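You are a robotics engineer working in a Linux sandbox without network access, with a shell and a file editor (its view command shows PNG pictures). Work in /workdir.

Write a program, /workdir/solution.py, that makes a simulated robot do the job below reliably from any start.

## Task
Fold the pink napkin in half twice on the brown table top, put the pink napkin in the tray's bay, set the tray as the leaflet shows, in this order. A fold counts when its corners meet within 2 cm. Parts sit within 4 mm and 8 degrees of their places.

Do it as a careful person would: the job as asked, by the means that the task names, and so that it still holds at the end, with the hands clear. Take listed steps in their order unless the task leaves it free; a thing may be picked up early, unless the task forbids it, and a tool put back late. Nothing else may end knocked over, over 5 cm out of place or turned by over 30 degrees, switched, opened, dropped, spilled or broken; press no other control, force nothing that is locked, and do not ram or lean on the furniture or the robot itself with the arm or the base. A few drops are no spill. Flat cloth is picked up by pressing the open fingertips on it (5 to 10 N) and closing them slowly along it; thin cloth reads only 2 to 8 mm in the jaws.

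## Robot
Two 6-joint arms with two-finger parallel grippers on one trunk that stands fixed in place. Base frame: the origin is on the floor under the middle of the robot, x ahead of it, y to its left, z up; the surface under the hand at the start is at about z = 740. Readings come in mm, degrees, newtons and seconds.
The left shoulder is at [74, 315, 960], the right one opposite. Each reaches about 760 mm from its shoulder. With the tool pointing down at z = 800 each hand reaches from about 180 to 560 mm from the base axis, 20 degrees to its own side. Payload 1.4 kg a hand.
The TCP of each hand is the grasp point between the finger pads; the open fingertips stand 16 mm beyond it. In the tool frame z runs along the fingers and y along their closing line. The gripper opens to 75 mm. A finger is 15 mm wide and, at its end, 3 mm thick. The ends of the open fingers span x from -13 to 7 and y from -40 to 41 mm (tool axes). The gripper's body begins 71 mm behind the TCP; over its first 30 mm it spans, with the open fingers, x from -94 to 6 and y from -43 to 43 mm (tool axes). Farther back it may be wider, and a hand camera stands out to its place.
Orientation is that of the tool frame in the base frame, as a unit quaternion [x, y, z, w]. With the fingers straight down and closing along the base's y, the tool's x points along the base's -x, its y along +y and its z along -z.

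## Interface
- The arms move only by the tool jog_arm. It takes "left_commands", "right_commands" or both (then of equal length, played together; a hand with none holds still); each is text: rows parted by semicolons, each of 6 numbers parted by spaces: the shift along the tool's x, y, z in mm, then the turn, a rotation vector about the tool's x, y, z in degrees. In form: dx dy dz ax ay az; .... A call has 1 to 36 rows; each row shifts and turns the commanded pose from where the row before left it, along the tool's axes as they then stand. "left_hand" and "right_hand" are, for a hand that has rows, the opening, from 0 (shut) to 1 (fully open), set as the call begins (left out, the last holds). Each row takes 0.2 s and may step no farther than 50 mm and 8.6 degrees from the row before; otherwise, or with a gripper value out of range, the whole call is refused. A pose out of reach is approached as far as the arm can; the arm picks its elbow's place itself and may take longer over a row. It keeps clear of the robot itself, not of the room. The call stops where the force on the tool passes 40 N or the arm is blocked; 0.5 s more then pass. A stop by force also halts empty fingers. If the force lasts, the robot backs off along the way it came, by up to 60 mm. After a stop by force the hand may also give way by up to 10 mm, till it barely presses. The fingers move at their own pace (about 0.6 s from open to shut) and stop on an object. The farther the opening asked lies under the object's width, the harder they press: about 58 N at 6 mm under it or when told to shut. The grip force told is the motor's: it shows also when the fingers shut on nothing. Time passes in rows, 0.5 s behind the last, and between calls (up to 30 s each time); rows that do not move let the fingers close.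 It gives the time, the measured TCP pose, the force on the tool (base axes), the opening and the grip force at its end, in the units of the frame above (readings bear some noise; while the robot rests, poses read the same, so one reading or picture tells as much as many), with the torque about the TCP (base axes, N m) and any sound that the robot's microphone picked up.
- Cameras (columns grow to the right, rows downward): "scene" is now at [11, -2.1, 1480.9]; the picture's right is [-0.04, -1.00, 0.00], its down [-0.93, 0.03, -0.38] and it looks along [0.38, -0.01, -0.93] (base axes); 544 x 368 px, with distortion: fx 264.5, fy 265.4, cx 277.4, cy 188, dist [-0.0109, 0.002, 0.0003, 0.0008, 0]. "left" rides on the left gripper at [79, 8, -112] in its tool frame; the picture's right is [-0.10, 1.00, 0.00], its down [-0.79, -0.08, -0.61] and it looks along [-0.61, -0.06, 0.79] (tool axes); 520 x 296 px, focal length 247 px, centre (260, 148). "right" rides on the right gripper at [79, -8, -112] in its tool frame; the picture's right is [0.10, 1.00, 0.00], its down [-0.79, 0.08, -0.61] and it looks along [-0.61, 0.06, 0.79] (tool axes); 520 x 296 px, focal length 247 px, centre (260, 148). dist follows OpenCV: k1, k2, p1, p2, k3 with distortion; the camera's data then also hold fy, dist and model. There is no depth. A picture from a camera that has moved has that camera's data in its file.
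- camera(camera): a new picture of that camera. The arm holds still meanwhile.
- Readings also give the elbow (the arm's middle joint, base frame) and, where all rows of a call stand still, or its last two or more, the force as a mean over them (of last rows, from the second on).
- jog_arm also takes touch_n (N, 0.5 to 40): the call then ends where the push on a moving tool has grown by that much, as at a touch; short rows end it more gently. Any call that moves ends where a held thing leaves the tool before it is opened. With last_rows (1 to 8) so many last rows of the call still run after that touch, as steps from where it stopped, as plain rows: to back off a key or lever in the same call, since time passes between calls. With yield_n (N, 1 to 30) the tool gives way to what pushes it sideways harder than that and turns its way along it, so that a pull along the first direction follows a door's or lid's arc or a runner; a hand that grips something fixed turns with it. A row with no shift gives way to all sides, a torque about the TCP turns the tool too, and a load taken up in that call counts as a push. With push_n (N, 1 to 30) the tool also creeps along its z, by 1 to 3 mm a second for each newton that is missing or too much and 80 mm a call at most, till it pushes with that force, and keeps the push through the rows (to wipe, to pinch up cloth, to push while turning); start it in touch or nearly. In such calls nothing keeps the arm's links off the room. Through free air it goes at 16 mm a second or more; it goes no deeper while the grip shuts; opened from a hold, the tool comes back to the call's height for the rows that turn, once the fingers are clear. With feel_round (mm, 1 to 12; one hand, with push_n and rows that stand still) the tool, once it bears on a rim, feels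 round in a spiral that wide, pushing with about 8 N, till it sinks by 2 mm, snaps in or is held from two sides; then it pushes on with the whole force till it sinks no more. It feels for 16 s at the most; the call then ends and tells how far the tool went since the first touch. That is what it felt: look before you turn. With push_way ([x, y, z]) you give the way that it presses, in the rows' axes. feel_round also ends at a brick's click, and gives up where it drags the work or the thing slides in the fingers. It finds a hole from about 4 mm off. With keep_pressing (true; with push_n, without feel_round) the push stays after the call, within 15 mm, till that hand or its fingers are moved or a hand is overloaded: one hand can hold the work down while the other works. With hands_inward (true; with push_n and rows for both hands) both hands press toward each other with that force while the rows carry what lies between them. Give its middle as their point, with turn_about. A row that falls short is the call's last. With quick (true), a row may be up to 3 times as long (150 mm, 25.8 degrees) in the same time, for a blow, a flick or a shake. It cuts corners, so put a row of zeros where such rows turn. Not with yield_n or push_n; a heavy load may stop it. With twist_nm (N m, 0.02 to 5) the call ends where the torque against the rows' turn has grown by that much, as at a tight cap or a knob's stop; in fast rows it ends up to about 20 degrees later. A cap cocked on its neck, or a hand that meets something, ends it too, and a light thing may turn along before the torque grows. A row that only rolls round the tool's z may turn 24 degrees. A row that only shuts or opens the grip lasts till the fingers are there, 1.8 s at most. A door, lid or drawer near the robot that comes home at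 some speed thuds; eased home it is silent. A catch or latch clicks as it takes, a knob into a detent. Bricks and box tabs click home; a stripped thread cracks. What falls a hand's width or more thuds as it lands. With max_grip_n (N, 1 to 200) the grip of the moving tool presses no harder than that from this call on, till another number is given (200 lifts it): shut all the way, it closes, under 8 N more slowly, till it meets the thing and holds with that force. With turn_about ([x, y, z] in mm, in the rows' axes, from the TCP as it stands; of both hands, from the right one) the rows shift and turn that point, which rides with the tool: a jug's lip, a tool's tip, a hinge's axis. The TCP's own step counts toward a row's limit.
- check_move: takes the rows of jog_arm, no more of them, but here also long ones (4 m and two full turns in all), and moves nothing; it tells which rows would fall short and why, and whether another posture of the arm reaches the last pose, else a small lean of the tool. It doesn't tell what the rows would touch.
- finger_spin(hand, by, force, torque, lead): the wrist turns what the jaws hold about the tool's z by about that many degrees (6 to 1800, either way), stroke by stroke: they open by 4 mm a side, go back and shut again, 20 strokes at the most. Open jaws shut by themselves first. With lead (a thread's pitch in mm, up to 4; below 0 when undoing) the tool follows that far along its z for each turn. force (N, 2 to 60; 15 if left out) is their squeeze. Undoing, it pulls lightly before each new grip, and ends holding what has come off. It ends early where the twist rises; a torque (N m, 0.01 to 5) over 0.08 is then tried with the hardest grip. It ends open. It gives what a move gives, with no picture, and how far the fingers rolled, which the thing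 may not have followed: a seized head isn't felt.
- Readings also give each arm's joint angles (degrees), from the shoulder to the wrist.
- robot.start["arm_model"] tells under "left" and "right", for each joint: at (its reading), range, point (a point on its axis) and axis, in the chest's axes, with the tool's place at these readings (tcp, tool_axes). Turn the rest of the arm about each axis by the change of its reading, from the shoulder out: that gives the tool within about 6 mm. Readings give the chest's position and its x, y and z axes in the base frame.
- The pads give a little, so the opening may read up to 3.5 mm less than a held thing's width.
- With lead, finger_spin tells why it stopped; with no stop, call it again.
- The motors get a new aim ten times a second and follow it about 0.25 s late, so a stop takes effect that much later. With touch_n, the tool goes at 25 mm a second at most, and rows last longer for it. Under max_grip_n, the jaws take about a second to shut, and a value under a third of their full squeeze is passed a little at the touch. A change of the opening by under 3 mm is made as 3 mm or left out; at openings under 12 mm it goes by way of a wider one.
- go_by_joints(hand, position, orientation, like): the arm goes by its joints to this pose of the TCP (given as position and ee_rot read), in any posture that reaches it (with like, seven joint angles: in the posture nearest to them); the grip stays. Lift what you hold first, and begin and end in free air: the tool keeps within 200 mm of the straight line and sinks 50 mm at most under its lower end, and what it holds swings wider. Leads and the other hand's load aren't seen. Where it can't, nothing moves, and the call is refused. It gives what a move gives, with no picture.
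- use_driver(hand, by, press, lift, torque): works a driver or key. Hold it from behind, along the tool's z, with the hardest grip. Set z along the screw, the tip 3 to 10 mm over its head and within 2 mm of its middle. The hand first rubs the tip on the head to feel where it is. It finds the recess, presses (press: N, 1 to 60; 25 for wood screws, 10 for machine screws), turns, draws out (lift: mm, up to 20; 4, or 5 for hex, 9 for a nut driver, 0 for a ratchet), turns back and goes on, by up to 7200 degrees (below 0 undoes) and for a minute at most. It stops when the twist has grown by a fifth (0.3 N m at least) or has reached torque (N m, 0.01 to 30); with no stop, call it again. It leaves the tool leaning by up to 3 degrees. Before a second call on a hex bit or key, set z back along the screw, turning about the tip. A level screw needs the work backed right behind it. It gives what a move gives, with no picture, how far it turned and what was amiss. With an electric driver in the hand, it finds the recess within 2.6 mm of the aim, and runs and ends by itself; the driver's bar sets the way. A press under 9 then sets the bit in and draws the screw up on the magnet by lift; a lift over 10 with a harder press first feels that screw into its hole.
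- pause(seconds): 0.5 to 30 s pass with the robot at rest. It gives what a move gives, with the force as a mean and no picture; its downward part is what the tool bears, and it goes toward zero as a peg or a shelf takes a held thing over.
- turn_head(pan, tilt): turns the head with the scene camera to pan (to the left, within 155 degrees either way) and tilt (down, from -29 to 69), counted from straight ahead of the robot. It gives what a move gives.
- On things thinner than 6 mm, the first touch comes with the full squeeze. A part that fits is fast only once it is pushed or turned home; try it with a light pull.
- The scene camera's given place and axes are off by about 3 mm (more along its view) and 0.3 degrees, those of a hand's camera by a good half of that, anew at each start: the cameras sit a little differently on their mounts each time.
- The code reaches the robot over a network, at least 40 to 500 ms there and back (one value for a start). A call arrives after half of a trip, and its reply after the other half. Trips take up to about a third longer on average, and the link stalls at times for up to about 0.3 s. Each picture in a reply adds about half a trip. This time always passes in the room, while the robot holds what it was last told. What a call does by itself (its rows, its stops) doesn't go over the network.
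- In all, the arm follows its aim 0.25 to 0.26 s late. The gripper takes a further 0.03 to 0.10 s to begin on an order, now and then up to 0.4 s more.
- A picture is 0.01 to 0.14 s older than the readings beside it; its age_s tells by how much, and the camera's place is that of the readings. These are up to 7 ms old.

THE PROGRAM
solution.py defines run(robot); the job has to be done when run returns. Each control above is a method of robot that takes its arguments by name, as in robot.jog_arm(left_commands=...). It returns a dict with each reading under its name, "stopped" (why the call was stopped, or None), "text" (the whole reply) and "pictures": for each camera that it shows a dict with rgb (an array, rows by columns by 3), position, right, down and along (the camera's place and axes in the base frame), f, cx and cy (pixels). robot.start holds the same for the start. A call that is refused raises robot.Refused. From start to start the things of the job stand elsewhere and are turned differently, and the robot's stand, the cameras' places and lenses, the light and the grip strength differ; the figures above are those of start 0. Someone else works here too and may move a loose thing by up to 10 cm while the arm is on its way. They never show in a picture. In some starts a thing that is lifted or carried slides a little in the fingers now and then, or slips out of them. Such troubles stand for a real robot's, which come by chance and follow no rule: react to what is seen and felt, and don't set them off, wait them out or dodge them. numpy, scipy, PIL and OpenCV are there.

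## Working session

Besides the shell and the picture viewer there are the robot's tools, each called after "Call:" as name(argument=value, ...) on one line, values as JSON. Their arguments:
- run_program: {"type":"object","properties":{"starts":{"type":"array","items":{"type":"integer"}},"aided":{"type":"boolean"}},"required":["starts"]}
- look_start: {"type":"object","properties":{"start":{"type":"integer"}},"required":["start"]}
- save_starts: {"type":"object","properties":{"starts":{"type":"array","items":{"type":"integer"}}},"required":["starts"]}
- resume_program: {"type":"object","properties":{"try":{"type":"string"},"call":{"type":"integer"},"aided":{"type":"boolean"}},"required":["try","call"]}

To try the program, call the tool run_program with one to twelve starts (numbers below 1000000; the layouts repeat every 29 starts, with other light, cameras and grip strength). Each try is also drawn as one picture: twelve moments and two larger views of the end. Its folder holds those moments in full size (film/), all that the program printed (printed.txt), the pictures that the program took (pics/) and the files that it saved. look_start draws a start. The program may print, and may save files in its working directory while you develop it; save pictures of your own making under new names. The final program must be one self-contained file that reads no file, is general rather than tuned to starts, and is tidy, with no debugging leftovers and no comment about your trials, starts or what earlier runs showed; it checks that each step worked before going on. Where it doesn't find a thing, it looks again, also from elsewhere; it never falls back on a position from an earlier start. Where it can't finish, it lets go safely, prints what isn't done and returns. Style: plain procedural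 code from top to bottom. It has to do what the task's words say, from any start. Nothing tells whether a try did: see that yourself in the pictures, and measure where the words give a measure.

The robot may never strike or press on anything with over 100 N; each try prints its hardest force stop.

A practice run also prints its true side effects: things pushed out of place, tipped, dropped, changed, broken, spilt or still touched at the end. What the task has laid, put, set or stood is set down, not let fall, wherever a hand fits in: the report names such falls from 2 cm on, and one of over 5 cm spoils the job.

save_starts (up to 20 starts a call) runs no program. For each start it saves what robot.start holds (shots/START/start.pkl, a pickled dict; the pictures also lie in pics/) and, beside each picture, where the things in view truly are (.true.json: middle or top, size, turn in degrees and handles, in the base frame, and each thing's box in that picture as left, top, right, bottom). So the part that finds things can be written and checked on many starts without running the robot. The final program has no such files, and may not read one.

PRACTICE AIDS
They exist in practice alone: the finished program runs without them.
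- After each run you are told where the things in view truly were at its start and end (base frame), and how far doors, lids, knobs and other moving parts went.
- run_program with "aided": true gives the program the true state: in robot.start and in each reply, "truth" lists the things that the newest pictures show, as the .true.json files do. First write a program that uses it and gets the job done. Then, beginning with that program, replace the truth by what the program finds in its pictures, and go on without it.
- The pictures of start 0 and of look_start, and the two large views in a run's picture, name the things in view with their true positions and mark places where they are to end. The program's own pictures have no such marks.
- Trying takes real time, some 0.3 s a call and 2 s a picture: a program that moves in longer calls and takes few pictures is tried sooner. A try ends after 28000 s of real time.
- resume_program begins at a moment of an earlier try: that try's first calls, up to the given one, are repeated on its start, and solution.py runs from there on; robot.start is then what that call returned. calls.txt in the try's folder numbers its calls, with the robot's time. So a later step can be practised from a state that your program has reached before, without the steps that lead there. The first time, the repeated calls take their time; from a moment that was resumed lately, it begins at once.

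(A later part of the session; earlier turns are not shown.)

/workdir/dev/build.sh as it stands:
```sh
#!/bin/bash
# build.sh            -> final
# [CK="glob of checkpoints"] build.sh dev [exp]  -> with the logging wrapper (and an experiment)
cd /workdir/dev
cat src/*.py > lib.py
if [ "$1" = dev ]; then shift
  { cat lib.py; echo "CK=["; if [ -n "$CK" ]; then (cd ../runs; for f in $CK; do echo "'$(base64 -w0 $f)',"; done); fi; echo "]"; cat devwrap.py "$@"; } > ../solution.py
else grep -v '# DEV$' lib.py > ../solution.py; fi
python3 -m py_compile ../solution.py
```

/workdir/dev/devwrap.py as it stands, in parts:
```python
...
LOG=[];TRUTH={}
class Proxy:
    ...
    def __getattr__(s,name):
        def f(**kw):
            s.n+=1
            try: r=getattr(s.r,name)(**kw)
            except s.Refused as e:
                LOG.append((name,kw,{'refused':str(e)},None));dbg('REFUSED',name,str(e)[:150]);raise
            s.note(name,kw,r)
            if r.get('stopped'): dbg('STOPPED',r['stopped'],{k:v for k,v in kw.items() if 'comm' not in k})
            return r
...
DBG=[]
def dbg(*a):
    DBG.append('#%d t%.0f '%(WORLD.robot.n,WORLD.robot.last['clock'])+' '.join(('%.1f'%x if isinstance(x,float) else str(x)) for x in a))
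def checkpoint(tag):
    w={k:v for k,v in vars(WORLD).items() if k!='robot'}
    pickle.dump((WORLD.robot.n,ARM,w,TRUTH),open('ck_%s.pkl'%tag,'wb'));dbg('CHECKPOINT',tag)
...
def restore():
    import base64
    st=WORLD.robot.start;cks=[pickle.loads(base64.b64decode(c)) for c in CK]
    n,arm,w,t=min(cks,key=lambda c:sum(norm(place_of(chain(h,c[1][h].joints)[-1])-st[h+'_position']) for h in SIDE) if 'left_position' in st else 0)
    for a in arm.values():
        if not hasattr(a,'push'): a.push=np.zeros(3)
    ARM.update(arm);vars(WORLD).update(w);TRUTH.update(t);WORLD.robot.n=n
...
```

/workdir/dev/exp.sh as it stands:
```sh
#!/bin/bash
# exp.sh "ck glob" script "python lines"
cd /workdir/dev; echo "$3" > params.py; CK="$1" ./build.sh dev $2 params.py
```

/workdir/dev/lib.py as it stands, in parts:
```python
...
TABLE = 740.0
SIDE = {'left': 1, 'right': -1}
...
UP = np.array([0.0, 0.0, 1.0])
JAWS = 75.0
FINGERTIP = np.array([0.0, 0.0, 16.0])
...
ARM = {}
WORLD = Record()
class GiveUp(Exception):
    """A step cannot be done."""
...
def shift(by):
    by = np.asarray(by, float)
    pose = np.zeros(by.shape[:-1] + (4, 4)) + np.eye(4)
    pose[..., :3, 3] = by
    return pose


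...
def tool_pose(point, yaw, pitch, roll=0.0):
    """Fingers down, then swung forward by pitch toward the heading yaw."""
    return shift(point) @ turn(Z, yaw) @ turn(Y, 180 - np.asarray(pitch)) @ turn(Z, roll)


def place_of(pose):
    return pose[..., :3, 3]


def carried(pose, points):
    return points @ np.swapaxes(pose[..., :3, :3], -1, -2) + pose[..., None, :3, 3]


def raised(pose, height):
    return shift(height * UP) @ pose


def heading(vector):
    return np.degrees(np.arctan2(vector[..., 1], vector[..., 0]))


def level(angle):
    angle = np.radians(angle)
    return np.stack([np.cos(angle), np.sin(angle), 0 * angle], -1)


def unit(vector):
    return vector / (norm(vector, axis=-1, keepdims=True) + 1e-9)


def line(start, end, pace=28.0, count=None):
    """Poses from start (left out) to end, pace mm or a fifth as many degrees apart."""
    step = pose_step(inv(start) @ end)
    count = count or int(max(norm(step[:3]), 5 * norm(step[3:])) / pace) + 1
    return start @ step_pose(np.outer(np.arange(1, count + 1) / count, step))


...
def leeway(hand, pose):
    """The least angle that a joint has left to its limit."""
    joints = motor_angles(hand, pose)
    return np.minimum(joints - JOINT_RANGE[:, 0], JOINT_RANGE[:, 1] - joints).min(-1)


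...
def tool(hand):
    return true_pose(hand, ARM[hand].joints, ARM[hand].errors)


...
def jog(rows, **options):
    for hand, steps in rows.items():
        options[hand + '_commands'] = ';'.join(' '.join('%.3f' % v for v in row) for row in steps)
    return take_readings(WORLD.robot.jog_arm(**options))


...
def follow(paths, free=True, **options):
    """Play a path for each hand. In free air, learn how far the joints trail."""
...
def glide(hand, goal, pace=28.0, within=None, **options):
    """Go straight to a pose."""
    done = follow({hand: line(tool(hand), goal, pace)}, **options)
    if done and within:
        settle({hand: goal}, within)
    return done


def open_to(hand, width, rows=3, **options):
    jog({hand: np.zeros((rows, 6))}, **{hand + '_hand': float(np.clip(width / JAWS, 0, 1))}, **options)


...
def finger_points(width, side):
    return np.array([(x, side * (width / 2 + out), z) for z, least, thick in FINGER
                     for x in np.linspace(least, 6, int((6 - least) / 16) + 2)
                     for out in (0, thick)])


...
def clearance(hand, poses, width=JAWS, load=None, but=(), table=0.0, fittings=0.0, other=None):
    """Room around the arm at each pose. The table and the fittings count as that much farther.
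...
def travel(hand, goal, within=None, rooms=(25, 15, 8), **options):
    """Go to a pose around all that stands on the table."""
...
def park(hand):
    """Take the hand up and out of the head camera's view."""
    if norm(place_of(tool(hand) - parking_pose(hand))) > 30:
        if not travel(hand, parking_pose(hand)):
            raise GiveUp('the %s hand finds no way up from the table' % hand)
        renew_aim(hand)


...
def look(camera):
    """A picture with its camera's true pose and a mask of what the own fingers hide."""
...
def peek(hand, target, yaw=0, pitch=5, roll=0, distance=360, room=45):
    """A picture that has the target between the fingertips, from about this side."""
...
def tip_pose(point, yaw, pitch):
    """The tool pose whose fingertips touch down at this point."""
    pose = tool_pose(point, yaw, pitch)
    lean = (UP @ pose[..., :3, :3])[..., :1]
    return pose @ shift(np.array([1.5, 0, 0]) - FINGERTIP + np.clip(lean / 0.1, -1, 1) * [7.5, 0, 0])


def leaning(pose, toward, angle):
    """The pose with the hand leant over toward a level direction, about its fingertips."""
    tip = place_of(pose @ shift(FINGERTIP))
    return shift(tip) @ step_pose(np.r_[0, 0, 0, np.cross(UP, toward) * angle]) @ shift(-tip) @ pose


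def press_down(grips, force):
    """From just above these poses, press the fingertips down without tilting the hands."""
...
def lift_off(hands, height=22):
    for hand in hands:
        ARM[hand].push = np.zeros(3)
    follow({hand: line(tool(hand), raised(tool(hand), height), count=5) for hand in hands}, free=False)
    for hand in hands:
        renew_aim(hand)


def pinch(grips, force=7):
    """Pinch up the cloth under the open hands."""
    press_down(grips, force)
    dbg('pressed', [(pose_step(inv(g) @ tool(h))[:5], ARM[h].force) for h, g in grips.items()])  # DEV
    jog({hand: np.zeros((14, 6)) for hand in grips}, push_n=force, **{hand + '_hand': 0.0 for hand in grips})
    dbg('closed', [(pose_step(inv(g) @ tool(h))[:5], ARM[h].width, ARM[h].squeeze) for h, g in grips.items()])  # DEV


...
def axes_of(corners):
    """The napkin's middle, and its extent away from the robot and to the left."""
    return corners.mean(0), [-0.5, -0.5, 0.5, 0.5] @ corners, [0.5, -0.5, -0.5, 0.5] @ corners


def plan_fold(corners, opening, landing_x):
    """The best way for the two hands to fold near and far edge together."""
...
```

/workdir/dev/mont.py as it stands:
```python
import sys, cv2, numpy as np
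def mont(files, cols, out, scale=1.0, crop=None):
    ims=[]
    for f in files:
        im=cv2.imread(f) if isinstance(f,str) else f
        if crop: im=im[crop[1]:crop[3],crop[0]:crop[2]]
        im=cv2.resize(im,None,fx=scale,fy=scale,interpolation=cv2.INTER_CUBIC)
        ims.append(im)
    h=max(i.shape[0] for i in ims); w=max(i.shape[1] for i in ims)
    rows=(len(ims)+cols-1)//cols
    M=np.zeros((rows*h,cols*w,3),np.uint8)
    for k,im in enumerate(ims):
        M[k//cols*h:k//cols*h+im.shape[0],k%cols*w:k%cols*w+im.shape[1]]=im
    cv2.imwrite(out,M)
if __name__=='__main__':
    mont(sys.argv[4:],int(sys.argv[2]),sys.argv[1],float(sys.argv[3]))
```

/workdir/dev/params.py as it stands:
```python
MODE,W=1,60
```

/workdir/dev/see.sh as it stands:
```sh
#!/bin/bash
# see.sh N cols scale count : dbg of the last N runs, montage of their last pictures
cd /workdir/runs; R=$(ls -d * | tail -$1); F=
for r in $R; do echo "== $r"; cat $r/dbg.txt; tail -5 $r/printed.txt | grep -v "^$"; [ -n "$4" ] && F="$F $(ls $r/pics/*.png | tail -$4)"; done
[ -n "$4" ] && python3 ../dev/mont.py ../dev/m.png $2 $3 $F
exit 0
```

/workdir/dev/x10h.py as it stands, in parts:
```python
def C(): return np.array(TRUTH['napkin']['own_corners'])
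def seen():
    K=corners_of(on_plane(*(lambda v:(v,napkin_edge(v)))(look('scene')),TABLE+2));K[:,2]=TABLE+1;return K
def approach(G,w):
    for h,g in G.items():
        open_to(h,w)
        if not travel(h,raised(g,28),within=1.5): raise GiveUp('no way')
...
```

```bash
cd /workdir/dev; python3 - <<'E'
s=open('devwrap.py').read()
s=s.replace("LOG.append((name,kw,{'refused':str(e)},None));","s.n-=1;LOG.append((name,kw,{'refused':str(e)},None));")
open('devwrap.py','w').write(s)
E
cat > x16.py <<'E'
def rel4(tag):
    c=C();dbg(tag,'c0',c[0],'rel',(c[1:]-c[0]).astype(int).tolist(),'a',(c[2]-c[1]).astype(int),'top',TRUTH['napkin']['top_z']-740,'max',norm(c[:,None]-c[None],axis=-1).max(),ARM['right'].width)
def flip_pose(tip,u,lean,pitch):
    return leaning(tool_pose(tip,heading(u)-90,pitch)@shift(-FINGERTIP),u,lean)
def scoop_pose(point,u,lean,pitch,width):
    g=flip_pose(point,u,lean,pitch);tips=carried(g,np.vstack([finger_points(width,s) for s in (1,-1)]));low=tips[tips[:,2].argmin()]
    return shift(((point-low)@u)*u+(point-low)[2]*UP)@g
def body(robot):
    restore();park('right');park('left');h='right';K=seen();m,ahead,aside=axes_of(K);u=unit(aside);w=np.cross(u,UP);rel4('before');dbg(carried(inv(WORLD.tray),K)[1:3])
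    edge=K[2]+INS*unit(K[1]-K[2]);target=K[3]+INS*unit(K[0]-K[3])
    gl=tip_pose(edge+BACK*u,heading(w)-90,35);open_to('left',75)
    if not travel('left',raised(gl,28),within=1.5): raise GiveUp('wayl')
    press_down({'left':gl},9);jog({'left':np.zeros((8,6))},push_n=9,left_hand=GATHER/JAWS);rel4('tunnel')
    g=scoop_pose(edge+DEEP*u-UP,u,-50,PITCH,OPEN);open_to(h,OPEN);pre=raised(shift(-(DEEP+8)*u)@g,3)
    if not travel(h,raised(pre,35),within=2): raise GiveUp('way')
    glide(h,raised(pre,5),8,within=1);look(h);glide(h,pre,4,free=False);glide(h,g,4,free=False);look(h);rel4('in')
    jog({'left':np.zeros((6,6))},left_hand=1.0);lift_off(['left'],40);park('left');look(h);rel4('released')
    open_to(h,0,6);dbg('grasp',ARM[h].width,ARM[h].squeeze);look(h);rel4('shut');checkpoint('held')
    tip=place_of(tool(h)@shift(FINGERTIP));end=target-27*u+EXTRA*u;end[2]=TABLE+12
    t=np.linspace(0,1,41)[1:];sh=(1-np.cos(np.pi*t))/2*0.5+0.5*t
    pts=tip+np.outer(sh,end-tip)+np.outer(np.sin(np.pi*t)**0.9*HIGH,UP)
    for lean in range(20,-51,-5):
        path=np.array([flip_pose(p,u,-50+(50+lean)*min(1,k*1.15),PITCH) for p,k in zip(pts,t)])
        if leeway(h,path).min()>5: break
    dbg('lean',lean,'room',clearance(h,path,2,table=10).min())
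    follow({h:path[:22]});look('scene');rel4('mid');follow({h:path[22:]});rel4('laid');look('scene')
    open_to(h,16);glide(h,path[-1]@shift([0,0,-35]),6);rel4('free');park(h);checkpoint('fold2');look('scene');peek('right',C().mean(0)-80*u-80*w,0,10,0,240,20)
E
./exp.sh "028*/ck_fold1.pkl 029*/ck_fold1.pkl 030*/ck_fold1.pkl" "x10h.py x16.py" "INS,BACK,GATHER,DEEP,PITCH,OPEN,EXTRA,HIGH=54,75,45,18,15,40,0,120"
```

```text
(no output)
```

Call:
resume_program(try="029_start20", call=66, aided=true)

```text
start 20: the program ran to its end; ended at 223 s after 37 calls; force stops 0; side effects: none; picture: runs/042_start20/film.png
truly, at the start (base frame, mm): pink napkin middle [507.0, 47.0, 740.0], its own corners [[335.0, 209.0, 741.0], [347.0, -114.0, 741.0], [669.0, -108.0, 742.0], [659.0, 214.0, 741.0]], 100% lying open; brown table top top [640.0, 50.0, 740.0], turned -90.0 degrees; tray's bay top [415.0, -275.0, 748.0], turned -90.0 degrees; toasting flute middle [548.0, 333.0, 799.0], turned 32.0 degrees; copper bottle sleeve middle [320.0, 359.0, 762.0], turned 152.0 degrees; slim vase middle [305.0, 267.0, 782.0], turned 170.0 degrees; toasting flute middle [582.0, 415.0, 799.0], turned -24.0 degrees; small sparkling wine bottle middle [657.0, 259.0, 832.0], turned 19.0 degrees; silk rose middle [396.0, 414.0, 749.0], turned 11.0 degrees; rose block middle [460.0, 435.0, 761.0], turned -90.0 degrees; oak toast tray middle [450.0, -275.0, 754.0], turned -90.0 degrees
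truly, at the end (base frame, mm): pink napkin middle [375.0, 127.0, 746.0], its own corners [[444.0, 215.0, 741.0], [423.0, 206.0, 749.0], [424.0, 224.0, 742.0], [446.0, 207.0, 742.0]], 27% lying open; brown table top top [640.0, 50.0, 740.0], turned -90.0 degrees; toasting flute middle [548.0, 333.0, 799.0], turned 32.0 degrees; copper bottle sleeve middle [320.0, 359.0, 762.0], turned 152.0 degrees; slim vase middle [305.0, 267.0, 782.0], turned 170.0 degrees; toasting flute middle [582.0, 415.0, 799.0], turned -24.0 degrees; small sparkling wine bottle middle [657.0, 259.0, 832.0], turned 19.0 degrees; silk rose middle [396.0, 414.0, 749.0], turned 11.0 degrees; rose block middle [460.0, 435.0, 761.0], turned -90.0 degrees; oak toast tray middle [450.0, -275.0, 754.0], turned -90.0 degrees
```

```bash
cd /workdir/dev; ./see.sh 1 3 1 9
```

```text
== 042_start20
#67 t152 before c0 [442. 220. 741.] rel [[15, -323, 0], [14, -330, 2], [2, -7, 1]] a [-1 -7  2] top 16.0 max 330.3 15.8
#67 t152 [[-156.5  158.2    1. ]
 [   6.2  167.8    1. ]]
#74 t168 tunnel c0 [444. 215. 741.] rel [[10, -315, 0], [11, -322, 2], [2, -8, 1]] a [ 1 -7  2] top 24.0 max 322.2 15.8
#84 t183 in c0 [444. 215. 741.] rel [[4, -313, 1], [9, -321, 9], [2, -8, 1]] a [ 5 -8  8] top 26.0 max 321.3 39.8
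#90 t194 released c0 [444. 215. 741.] rel [[4, -318, 0], [9, -324, 14], [2, -8, 1]] a [ 5 -6 14] top 20.0 max 324.4 39.7
#91 t197 grasp 2.0 53.0
#92 t197 shut c0 [444. 215. 741.] rel [[3, -310, 21], [8, -317, 30], [2, -8, 1]] a [ 5 -7  9] top 34.0 max 318.5 2.0
#92 t197 CHECKPOINT held
#92 t197 lean -15 room 19.5
#94 t202 mid c0 [444. 215. 741.] rel [[-8, -156, 141], [-4, -159, 152], [2, -8, 1]] a [ 4 -3 11] top 153.0 max 220.0 2.0
#95 t207 laid c0 [446. 215. 741.] rel [[-17, -32, 28], [-13, -33, 36], [2, -8, 1]] a [ 4 -1  8] top 40.0 max 50.5 2.0
#98 t211 free c0 [444. 215. 741.] rel [[-21, -11, 15], [-18, -2, 25], [2, -8, 1]] a [ 3  9 10] top 41.0 max 31.8 16.0
#100 t218 CHECKPOINT fold2
```

View /workdir/dev/m.png

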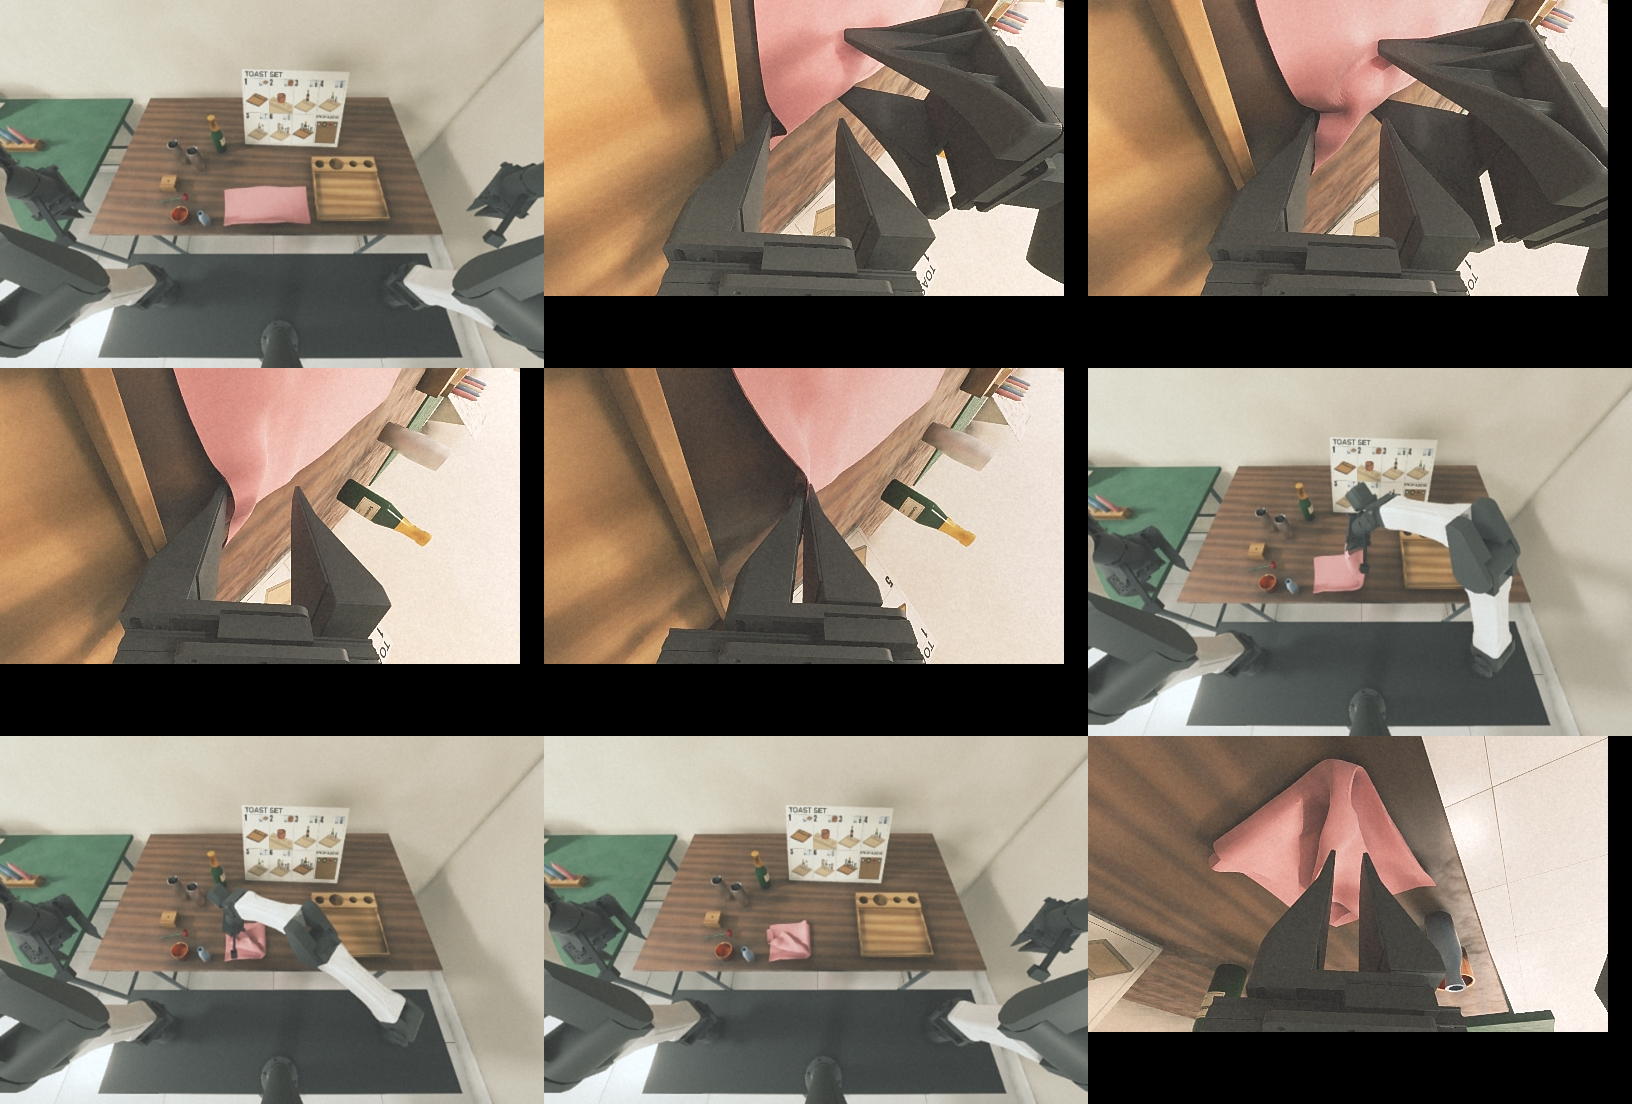

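```bash
cd /workdir/dev; sed -n 1,7p x16.py > x16h.py; cat > x17.py <<'E'
def body(robot):
    restore();h='right';look('scene');c=C();a=(c[1]+c[2])/2;b=(c[0]+c[3])/2;u=unit((b-a)*[1,1,0]);u=level(heading(u)-1.5);w=np.cross(u,UP)
    tip=place_of(tool(h)@shift(FINGERTIP));ins=(a-tip)@w;dbg('ins',ins);end=b-ins*w-27*u+EXTRA*u;end[2]=TABLE+LOW
    t=np.linspace(0,1,41)[1:];sh=(1-np.cos(np.pi*t))/2*ROUND+(1-ROUND)*t
    pts=tip+np.outer(sh,end-tip)+np.outer(np.sin(np.pi*t)**0.9*HIGH,UP)
    for lean in range(20,-51,-5):
        path=np.array([flip_pose(p,u,-50+(50+lean)*min(1,k*1.15),PITCH) for p,k in zip(pts,t)])
        if leeway(h,path).min()>5: break
    dbg('lean',lean,'room',clearance(h,path,2,table=10).min())
    peek('left',b-100*u-80*w+40*UP,-10,10,0,400,60)
    for a_,b_ in ((0,13),(13,22),(22,31),(31,40)):
        follow({h:path[a_:b_]});look('left');rel4('go')
    open_to(h,16);look('left');rel4('open');glide(h,path[-1]@shift([0,0,-35]),6);rel4('free');park(h);checkpoint('fold2');look('left');park('left');look('scene');peek('right',C().mean(0)-80*u-80*w,0,10,0,240,20)
E
./exp.sh "042*/ck_held.pkl" "x10h.py x16h.py x17.py" "PITCH,EXTRA,HIGH,ROUND,LOW=15,8,135,0.7,12"
```

```text
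(no output)
```

Call:
resume_program(try="042_start20", call=92, aided=true)

```text
start 20: the program ran to its end; ended at 240 s after 22 calls; force stops 0; side effects: none; picture: runs/043_start20/film.png
truly, at the start (base frame, mm): pink napkin middle [507.0, 47.0, 740.0], its own corners [[335.0, 209.0, 741.0], [347.0, -114.0, 741.0], [669.0, -108.0, 742.0], [659.0, 214.0, 741.0]], 100% lying open; brown table top top [640.0, 50.0, 740.0], turned -90.0 degrees; tray's bay top [415.0, -275.0, 748.0], turned -90.0 degrees; toasting flute middle [548.0, 333.0, 799.0], turned 32.0 degrees; copper bottle sleeve middle [320.0, 359.0, 762.0], turned 152.0 degrees; slim vase middle [305.0, 267.0, 782.0], turned 170.0 degrees; toasting flute middle [582.0, 415.0, 799.0], turned -24.0 degrees; small sparkling wine bottle middle [657.0, 259.0, 832.0], turned 19.0 degrees; silk rose middle [396.0, 414.0, 749.0], turned 11.0 degrees; rose block middle [460.0, 435.0, 761.0], turned -90.0 degrees; oak toast tray middle [450.0, -275.0, 754.0], turned -90.0 degrees
truly, at the end (base frame, mm): pink napkin middle [380.0, 131.0, 746.0], its own corners [[443.0, 214.0, 741.0], [437.0, 215.0, 747.0], [436.0, 234.0, 741.0], [446.0, 206.0, 741.0]], 26% lying open; brown table top top [640.0, 50.0, 740.0], turned -90.0 degrees; tray's bay top [415.0, -275.0, 748.0], turned -90.0 degrees; toasting flute middle [548.0, 333.0, 799.0], turned 32.0 degrees; copper bottle sleeve middle [320.0, 359.0, 762.0], turned 152.0 degrees; slim vase middle [305.0, 267.0, 782.0], turned 170.0 degrees; toasting flute middle [582.0, 415.0, 799.0], turned -24.0 degrees; small sparkling wine bottle middle [657.0, 259.0, 832.0], turned 19.0 degrees; silk rose middle [396.0, 414.0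, 749.0], turned 11.0 degrees; rose block middle [460.0, 435.0, 761.0], turned -90.0 degrees; oak toast tray middle [450.0, -275.0, 754.0], turned -90.0 degrees
```

```bash
cd /workdir/dev; ./see.sh 1 3 1 9
```

```text
== 043_start20
#93 t197 ins 41.2
#93 t197 lean -15 room 19.5
#97 t208 go c0 [444. 215. 741.] rel [[0, -239, 136], [6, -240, 150], [2, -8, 1]] a [ 6 -1 14] top 152.0 max 283.1 2.0
#99 t211 go c0 [444. 215. 741.] rel [[-2, -147, 157], [2, -151, 168], [2, -8, 1]] a [ 4 -4 11] top 169.0 max 225.9 2.0
#101 t214 go c0 [444. 215. 741.] rel [[-2, -72, 112], [1, -74, 123], [2, -8, 1]] a [ 3 -2 11] top 124.0 max 143.5 2.0
#103 t217 go c0 [444. 215. 740.] rel [[1, -19, 27], [2, -21, 34], [3, -8, 1]] a [ 1 -2  7] top 36.0 max 40.0 2.0
#105 t219 open c0 [444. 215. 741.] rel [[2, -10, 25], [3, -10, 34], [3, -8, 1]] a [1 0 9] top 37.0 max 35.6 16.0
#106 t221 free c0 [443. 214. 741.] rel [[-4, -10, 25], [1, -7, 33], [3, -8, 0]] a [5 3 8] top 46.0 max 33.7 16.0
#108 t228 CHECKPOINT fold2
```

View /workdir/dev/m.png

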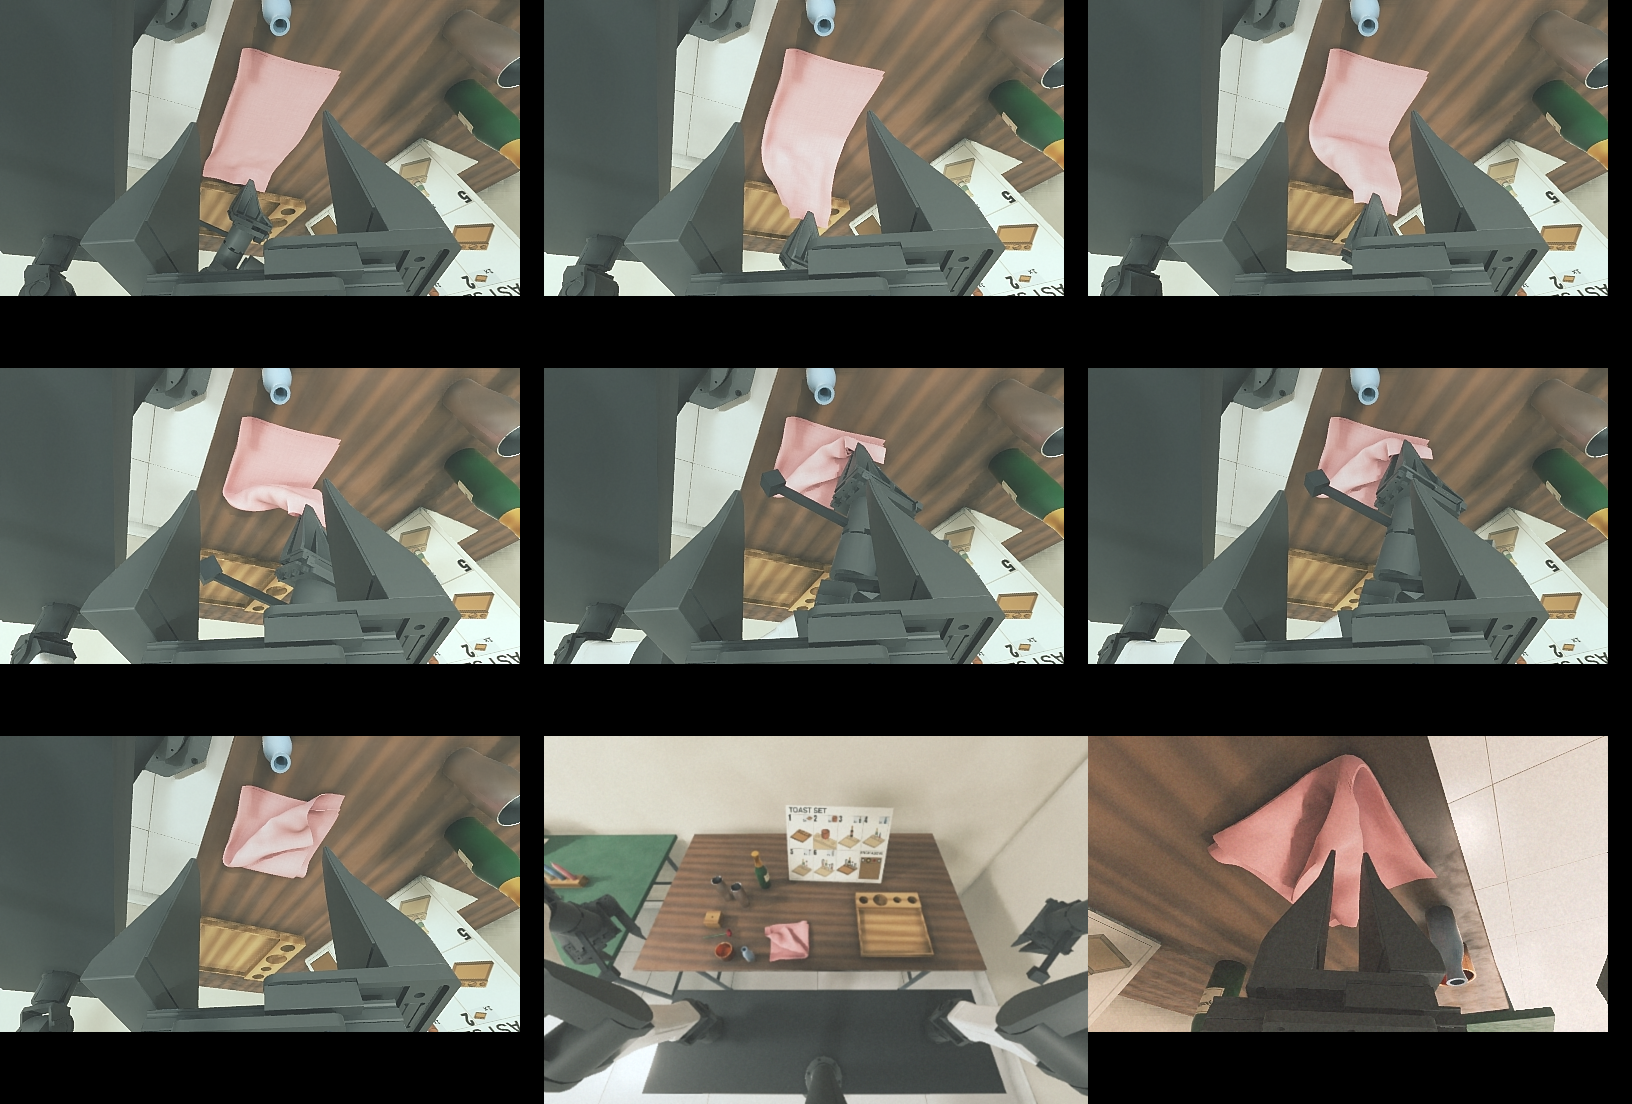

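```bash
cd /workdir/dev; cat > x18.py <<'E'
def take_end():
    h='right';K=seen();m,ahead,aside=axes_of(K);u=unit(aside);w=np.cross(u,UP);rel4('before')
    edge=K[2]+INS*unit(K[1]-K[2])
    gl=tip_pose(edge+BACK*u,heading(w)-90,35);open_to('left',75)
    if not travel('left',raised(gl,28),within=1.5): raise GiveUp('wayl')
    press_down({'left':gl},9);jog({'left':np.zeros((8,6))},push_n=9,left_hand=GATHER/JAWS);rel4('tunnel')
    g=scoop_pose(edge+DEEP*u-UP,u,-50,PITCH,OPEN);open_to(h,OPEN);pre=raised(shift(-(DEEP+8)*u)@g,3)
    if not travel(h,raised(pre,35),within=2): raise GiveUp('way')
    glide(h,raised(pre,5),8,within=1);look(h);glide(h,pre,4,free=False);glide(h,g,4,free=False);look(h);rel4('in')
    jog({'left':np.zeros((6,6))},left_hand=1.0);lift_off(['left'],40);park('left');rel4('released')
    open_to(h,0,6);dbg('grasp',ARM[h].width,ARM[h].squeeze);rel4('shut');checkpoint('held')
def carry():
    h='right';c=C();a=(c[1]+c[2])/2;b=(c[0]+c[3])/2;u=unit((b-a)*[1,1,0]);u=level(heading(u)-1.5);w=np.cross(u,UP)
    tip=place_of(tool(h)@shift(FINGERTIP));ins=(a-tip)@w;dbg('ins',ins);end=b-ins*w-27*u+EXTRA*u;end[2]=TABLE+LOW
    t=np.linspace(0,1,41)[1:];sh=(1-np.cos(np.pi*t))/2*ROUND+(1-ROUND)*t
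    pts=tip+np.outer(sh,end-tip)+np.outer(np.sin(np.pi*t)**0.9*HIGH,UP)
    path=[]
    for p,k in zip(pts,t):
        for lean in np.arange(min(LEAN,-50+k*RATE),-60,-1):
            if leeway(h,flip_pose(p,u,lean,PITCH))>5: break
        path.append(flip_pose(p,u,lean,PITCH))
    path=np.array(path);dbg('lean',lean,'room',clearance(h,path,2,table=10).min())
    peek('left',b-100*u-80*w+40*UP,-10,10,0,400,60)
    for a_,b_ in ((0,20),(20,31),(31,40)):
        follow({h:path[a_:b_]});look('left');rel4('go')
    open_to(h,16);rel4('open');glide(h,path[-1]@shift([0,0,-35]),6);rel4('free');park(h);checkpoint('fold2');look('left');park('left');look('scene');peek('right',C().mean(0)-80*u-80*w,0,10,0,240,20);rel4('end')
def body(robot):
    restore()
    if ARM['right'].width>10: park('right');park('left');take_end()
    carry()
E
./exp.sh "029*/ck_fold1.pkl" "x10h.py x16h.py x18.py" "INS,BACK,GATHER,DEEP,PITCH,OPEN,EXTRA,HIGH,ROUND,LOW,LEAN,RATE=88,68,38,20,15,40,0,135,0.7,12,0,200"
```

```text
(no output)
```

Call:
resume_program(try="029_start20", call=66, aided=true)

```text
start 20: the program ran to its end; ended at 245 s after 47 calls; force stops 0; side effects: none; picture: runs/044_start20/film.png
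truly, at the start (base frame, mm): pink napkin middle [507.0, 47.0, 740.0], its own corners [[335.0, 209.0, 741.0], [347.0, -114.0, 741.0], [669.0, -108.0, 742.0], [659.0, 214.0, 741.0]], 100% lying open; brown table top top [640.0, 50.0, 740.0], turned -90.0 degrees; tray's bay top [415.0, -275.0, 748.0], turned -90.0 degrees; toasting flute middle [548.0, 333.0, 799.0], turned 32.0 degrees; copper bottle sleeve middle [320.0, 359.0, 762.0], turned 152.0 degrees; slim vase middle [305.0, 267.0, 782.0], turned 170.0 degrees; toasting flute middle [582.0, 415.0, 799.0], turned -24.0 degrees; small sparkling wine bottle middle [657.0, 259.0, 832.0], turned 19.0 degrees; silk rose middle [396.0, 414.0, 749.0], turned 11.0 degrees; rose block middle [460.0, 435.0, 761.0], turned -90.0 degrees; oak toast tray middle [450.0, -275.0, 754.0], turned -90.0 degrees
truly, at the end (base frame, mm): pink napkin middle [376.0, 109.0, 746.0], its own corners [[442.0, 214.0, 741.0], [489.0, 62.0, 741.0], [441.0, 160.0, 743.0], [445.0, 205.0, 742.0]], 33% lying open; brown table top top [640.0, 50.0, 740.0], turned -90.0 degrees; tray's bay top [415.0, -275.0, 748.0], turned -90.0 degrees; toasting flute middle [548.0, 333.0, 799.0], turned 32.0 degrees; copper bottle sleeve middle [320.0, 359.0, 762.0], turned 152.0 degrees; slim vase middle [305.0, 267.0, 782.0], turned 170.0 degrees; toasting flute middle [582.0, 415.0, 799.0], turned -24.0 degrees; small sparkling wine bottle middle [657.0, 259.0, 832.0], turned 19.0 degrees; silk rose middle [396.0, 414.0, 749.0], turned 11.0 degrees; rose block middle [460.0, 435.0, 761.0], turned -90.0 degrees; oak toast tray middle [450.0, -275.0, 754.0], turned -90.0 degrees; leaflet middle [770.0, -62.0, 873.0], turned -93.0 degrees
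```

```bash
cd /workdir/dev; ./see.sh 1 3 1 8
```

```text
== 044_start20
#67 t152 before c0 [442. 220. 741.] rel [[15, -323, 0], [14, -330, 2], [2, -7, 1]] a [-1 -7  2] top 16.0 max 330.3 15.8
#74 t169 tunnel c0 [442. 211. 741.] rel [[-5, -317, 0], [-6, -325, 2], [2, -8, 1]] a [-1 -8  2] top 26.0 max 325.1 15.8
#89 t189 in c0 [442. 211. 741.] rel [[-7, -318, 0], [-17, -328, 0], [2, -8, 1]] a [-10 -10   0] top 24.0 max 328.4 39.8
#94 t201 released c0 [442. 212. 741.] rel [[-7, -323, 0], [-17, -328, 2], [3, -8, 1]] a [-10  -5   2] top 20.0 max 328.4 39.7
#95 t203 grasp 1.6 52.7
#95 t203 shut c0 [442. 212. 741.] rel [[-5, -323, 0], [-17, -325, 3], [3, -8, 1]] a [-12  -2   3] top 28.0 max 325.5 1.6
#95 t203 CHECKPOINT held
#95 t203 ins 63.8
#95 t203 lean -10 room 19.8
#99 t216 go c0 [442. 212. 741.] rel [[22, -203, 0], [-20, -177, 84], [3, -8, 1]] a [-42  26  84] top 165.0 max 204.2 1.6
#101 t219 go c0 [442. 212. 741.] rel [[41, -148, 0], [7, -75, 56], [3, -8, 1]] a [-34  73  56] top 118.0 max 153.6 1.6
#103 t222 go c0 [444. 214. 741.] rel [[44, -152, 0], [4, -64, 1], [3, -9, 1]] a [-40  88   1] top 42.0 max 158.2 1.6
#104 t224 open c0 [444. 214. 741.] rel [[44, -151, 0], [3, -63, 1], [3, -9, 1]] a [-41  88   1] top 40.0 max 157.3 15.6
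#105 t226 free c0 [442. 214. 741.] rel [[47, -151, 0], [0, -59, 2], [3, -9, 1]] a [-47  92   2] top 39.0 max 158.1 15.6
#107 t233 CHECKPOINT fold2
#113 t244 end c0 [442. 214. 741.] rel [[47, -152, 0], [-1, -54, 2], [3, -9, 1]] a [-48  98   2] top 38.0 max 159.1 15.6
```

View /workdir/dev/m.png

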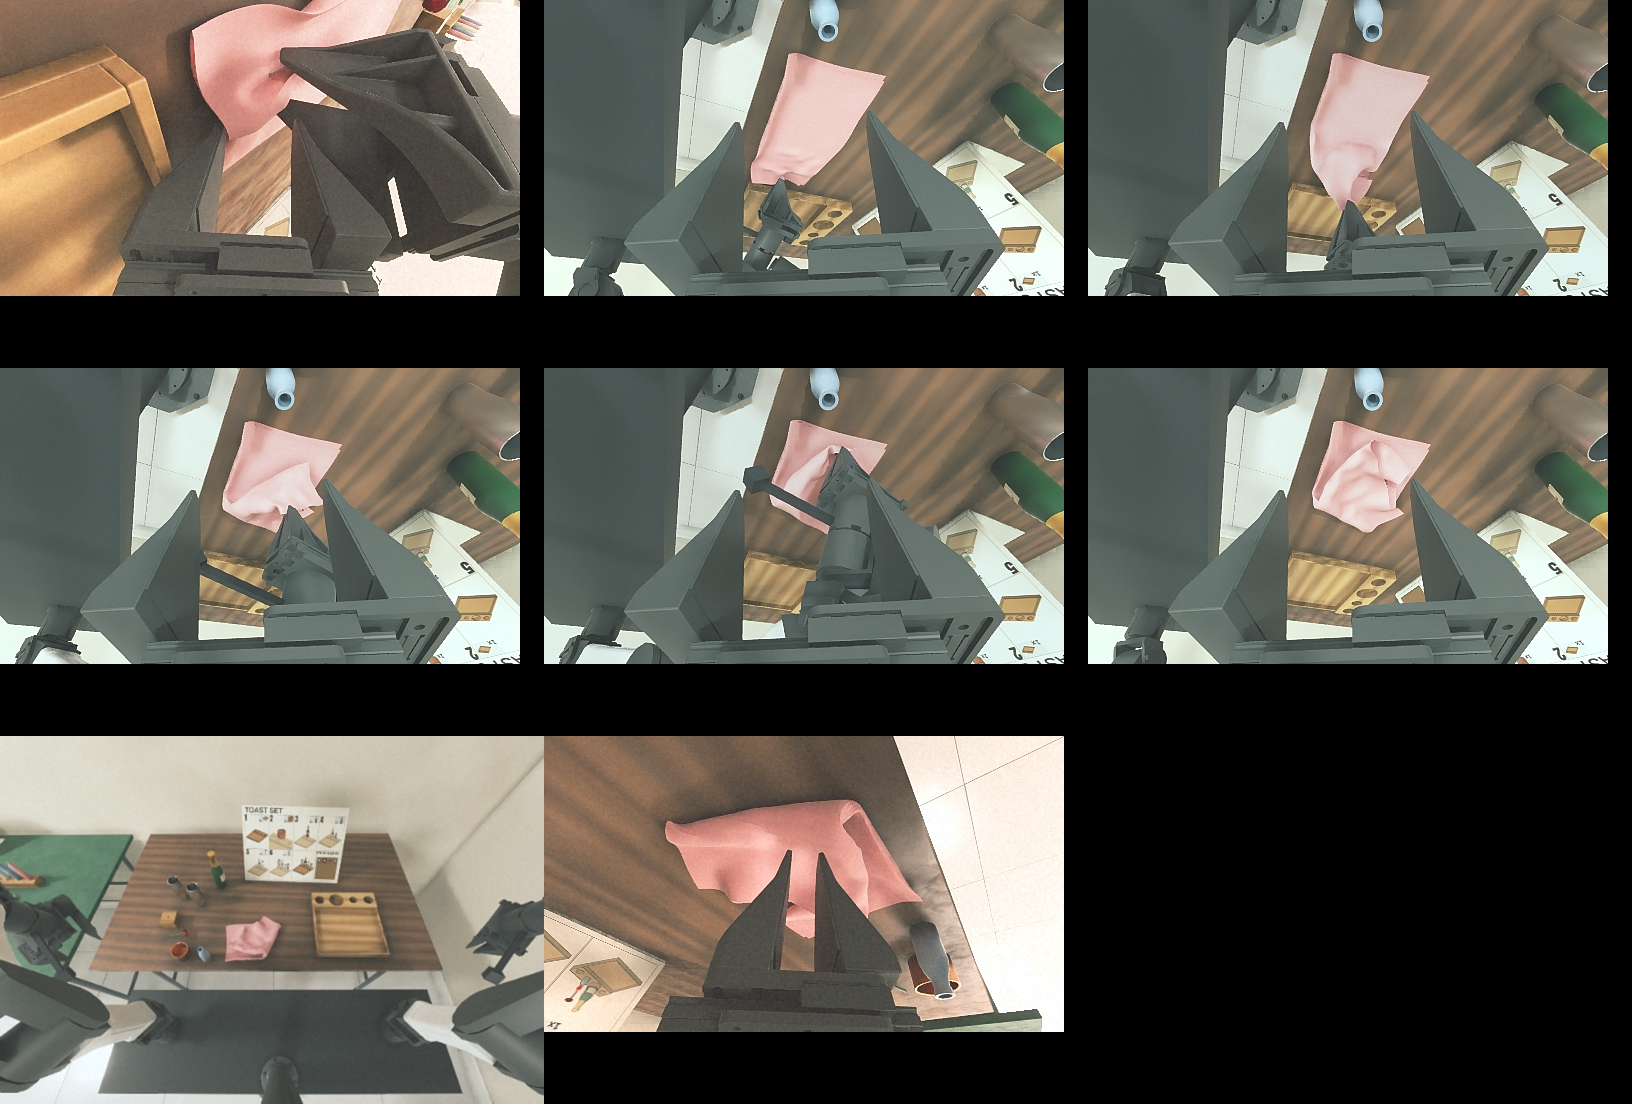

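```bash
cd /workdir/dev; cat > x19.py <<'E'
def r4(tag):
    c=C();r=c-c[0]
    if tag in('pinched','start'): return dbg(tag,'c0',c[0,:2].astype(int),'far',r[3].astype(int),'near',(c[2]-c[1]).astype(int),'len',norm(c[[0,3]]-c[[1,2]],axis=1).astype(int),[ARM[h].width for h in SIDE])
    dbg(tag,'x',r[:,0].astype(int),'y',r[:,1].astype(int),'z',r[:,2].astype(int),'top',TRUTH['napkin']['top_z']-740,'MAX',norm(c[:,None]-c[None],axis=-1).max(),[ARM[h].width for h in SIDE])
def fold2():
    K=seen();r4('start');t=-unit(axes_of(K)[1]);dbg('mid err',(K[1]+K[2])/2-C().mean(0));K=plan_fold(K,WO,WORLD.table_front+130);W={'left':WC,'right':WO};d=(WO-WC)/2
    K={h:shift(OFF[h]*t)@k for h,k in K.items()}
    K['left'][1:3]=raised(K['left'][1:3],d);K['left'][3:]=shift(d*t)@K['left'][3:]
    G={h:k[0] for h,k in K.items()}
    for h,g in G.items(): approach({h:g},W[h])
    pinch(G,FORCE);del DBG[-2:];r4('pinched');lift_off(G,12)
    for h in G: look(h)
    out=OUT*unit(place_of(G['left']-G['right']));K={h:shift(SIDE[h]*out)@k for h,k in K.items()}
    follow({h:np.concatenate([line(tool(h),k[1],count=14),line(k[1],k[2],count=10)]) for h,k in K.items()});r4('hang');look('scene')
    follow({h:line(k[2],k[3],count=24) for h,k in K.items()});r4('laid')
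    jog({h:np.zeros((3,6)) for h in G},**{h+'_hand':16/JAWS for h in G})
    follow({h:np.concatenate([line(k[3],k[4],count=6),line(k[4],k[5],count=4)]) for h,k in K.items()});r4('free')
    for h in G: park(h)
def body(robot):
    restore();fold2();checkpoint('fold2');peek('right',C().mean(0)-[80,-40,0],0,0,0,260,20)
    DBG[:]=[l for l in DBG if 'REFUSED' not in l]
E
./exp.sh "032*/ck_turned.pkl 033*/ck_turned.pkl" "x10h.py x19.py" "WO,WC,INSET,INSET2,FORCE,OUT,OFF=56,50,10,14,18,2,{'left':0,'right':0}"
```

```text
(no output)
```

Call:
resume_program(try="032_start20", call=91, aided=true)

```text
start 20: the program ran to its end; ended at 276 s after 29 calls; force stops 0; side effects: none; picture: runs/045_start20/film.png
truly, at the start (base frame, mm): pink napkin middle [507.0, 47.0, 740.0], its own corners [[335.0, 209.0, 741.0], [347.0, -114.0, 741.0], [669.0, -108.0, 742.0], [659.0, 214.0, 741.0]], 100% lying open; brown table top top [640.0, 50.0, 740.0], turned -90.0 degrees; tray's bay top [415.0, -275.0, 748.0], turned -90.0 degrees; toasting flute middle [548.0, 333.0, 799.0], turned 32.0 degrees; copper bottle sleeve middle [320.0, 359.0, 762.0], turned 152.0 degrees; slim vase middle [305.0, 267.0, 782.0], turned 170.0 degrees; toasting flute middle [582.0, 415.0, 799.0], turned -24.0 degrees; small sparkling wine bottle middle [657.0, 259.0, 832.0], turned 19.0 degrees; silk rose middle [396.0, 414.0, 749.0], turned 11.0 degrees; rose block middle [460.0, 435.0, 761.0], turned -90.0 degrees; oak toast tray middle [450.0, -275.0, 754.0], turned -90.0 degrees
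truly, at the end (base frame, mm): pink napkin middle [478.0, 83.0, 753.0], its own corners [[595.0, 66.0, 741.0], [452.0, 83.0, 741.0], [493.0, -2.0, 741.0], [558.0, 3.0, 741.0]], 30% lying open; brown table top top [640.0, 50.0, 740.0], turned -90.0 degrees; toasting flute middle [548.0, 333.0, 799.0], turned 32.0 degrees; copper bottle sleeve middle [320.0, 359.0, 762.0], turned 152.0 degrees; slim vase middle [305.0, 267.0, 782.0], turned 170.0 degrees; toasting flute middle [582.0, 415.0, 799.0], turned -24.0 degrees; small sparkling wine bottle middle [657.0, 259.0, 832.0], turned 19.0 degrees; silk rose middle [396.0, 414.0, 749.0], turned 11.0 degrees; oak toast tray middle [450.0, -275.0, 754.0], turned -90.0 degrees; rose block middle [460.0, 435.0, 761.0], turned -90.0 degrees; leaflet middle [770.0, -62.0, 873.0], turned -93.0 degrees
```

Call:
resume_program(try="033_start21", call=87, aided=true)

```text
start 21: the program ran to its end; ended at 265 s after 27 calls; force stops 0; side effects: none; picture: runs/046_start21/film.png
truly, at the start (base frame, mm): pink napkin middle [533.0, -9.0, 740.0], its own corners [[370.0, 162.0, 741.0], [365.0, -162.0, 741.0], [687.0, -172.0, 743.0], [693.0, 150.0, 741.0]], 100% lying open; brown table top top [690.0, 0.0, 740.0], turned -90.0 degrees; tray's bay top [465.0, -325.0, 748.0], turned -90.0 degrees; toasting flute middle [594.0, 264.0, 799.0], turned -78.0 degrees; copper bottle sleeve middle [510.0, 268.0, 762.0], turned -69.0 degrees; slim vase middle [505.0, 510.0, 782.0], turned -66.0 degrees; toasting flute middle [742.0, 350.0, 799.0], turned -63.0 degrees; small sparkling wine bottle middle [432.0, 391.0, 832.0], turned 82.0 degrees; silk rose middle [397.0, 270.0, 749.0], turned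 -180.0 degrees; rose block middle [510.0, 385.0, 761.0], turned -90.0 degrees; oak toast tray middle [500.0, -325.0, 754.0], turned -90.0 degrees
truly, at the end (base frame, mm): pink napkin middle [470.0, -7.0, 744.0], its own corners [[559.0, -81.0, 741.0], [555.0, -64.0, 741.0], [550.0, -73.0, 741.0], [537.0, -96.0, 741.0]], 29% lying open; brown table top top [690.0, 0.0, 740.0], turned -90.0 degrees; toasting flute middle [594.0, 264.0, 799.0], turned -78.0 degrees; copper bottle sleeve middle [510.0, 268.0, 762.0], turned -69.0 degrees; slim vase middle [505.0, 510.0, 782.0], turned -66.0 degrees; toasting flute middle [742.0, 350.0, 799.0], turned -63.0 degrees; small sparkling wine bottle middle [432.0, 391.0, 832.0], turned 82.0 degrees; silk rose middle [397.0, 270.0, 749.0], turned -180.0 degrees; oak toast tray middle [500.0, -325.0, 754.0], turned -90.0 degrees; rose block middle [510.0, 385.0, 761.0], turned -90.0 degrees; leaflet middle [848.0, 30.0, 873.0], turned -95.0 degrees
```

```bash
cd /workdir/dev; ./see.sh 2 4 0.8 4
```

```text
== 045_start20
#92 t206 start c0 [624 -27] far [-7 -2  1] near [-7  1  2] len [321 321] [0.0, 0.0]
#92 t206 mid err [ 0.9 -2.7 -0.8]
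#92 t206 fold plan [10.  14.  25.  25.  60.  15.  11.5] room 19.8
#104 t240 pinched c0 [612 -25] far [-12   7   1] near [ 4 -5  1] len [296 280] [2.0, 2.3]
#108 t248 hang x [   0 -119  -25    0] y [  0  71 -26 -26] z [0 0 4 6] top 171.0 MAX 153.6 [1.9, 2.2]
#110 t254 laid x [   0 -143  -98  -35] y [  0  14 -75 -67] z [ 0 -3 -2 -2] top 38.0 MAX 143.7 [1.9, 2.2]
#112 t258 free x [   0 -143 -102  -37] y [  0  17 -68 -63] z [0 0 0 0] top 38.0 MAX 144.0 [15.8, 16.1]
#116 t271 CHECKPOINT fold2
== 046_start21
#88 t198 start c0 [685 -83] far [-9 -3  1] near [-9  2  3] len [321 321] [0.0, 0.0]
#88 t198 mid err [ 3.7 -0.6 -1. ]
#88 t198 fold plan [10.  14.  25.  25.   0.  30.  33.7] room 17.8
#98 t228 pinched c0 [668 -86] far [-24 -10   0] near [-5 -3  2] len [283 264] [4.8, 2.9]
#103 t237 hang x [ 0  3  1 36] y [  0  11   3 -10] z [ 0  0  1 24] top 164.0 MAX 45.9 [2.0, 2.9]
#105 t243 laid x [  0  -4  -9 -27] y [  0  17   8 -15] z [0 0 0 0] top 30.0 MAX 39.4 [2.0, 2.9]
#107 t247 free x [  0  -4  -9 -22] y [  0  17   8 -15] z [0 0 0 0] top 30.0 MAX 36.7 [16.0, 15.9]
#111 t261 CHECKPOINT fold2
```

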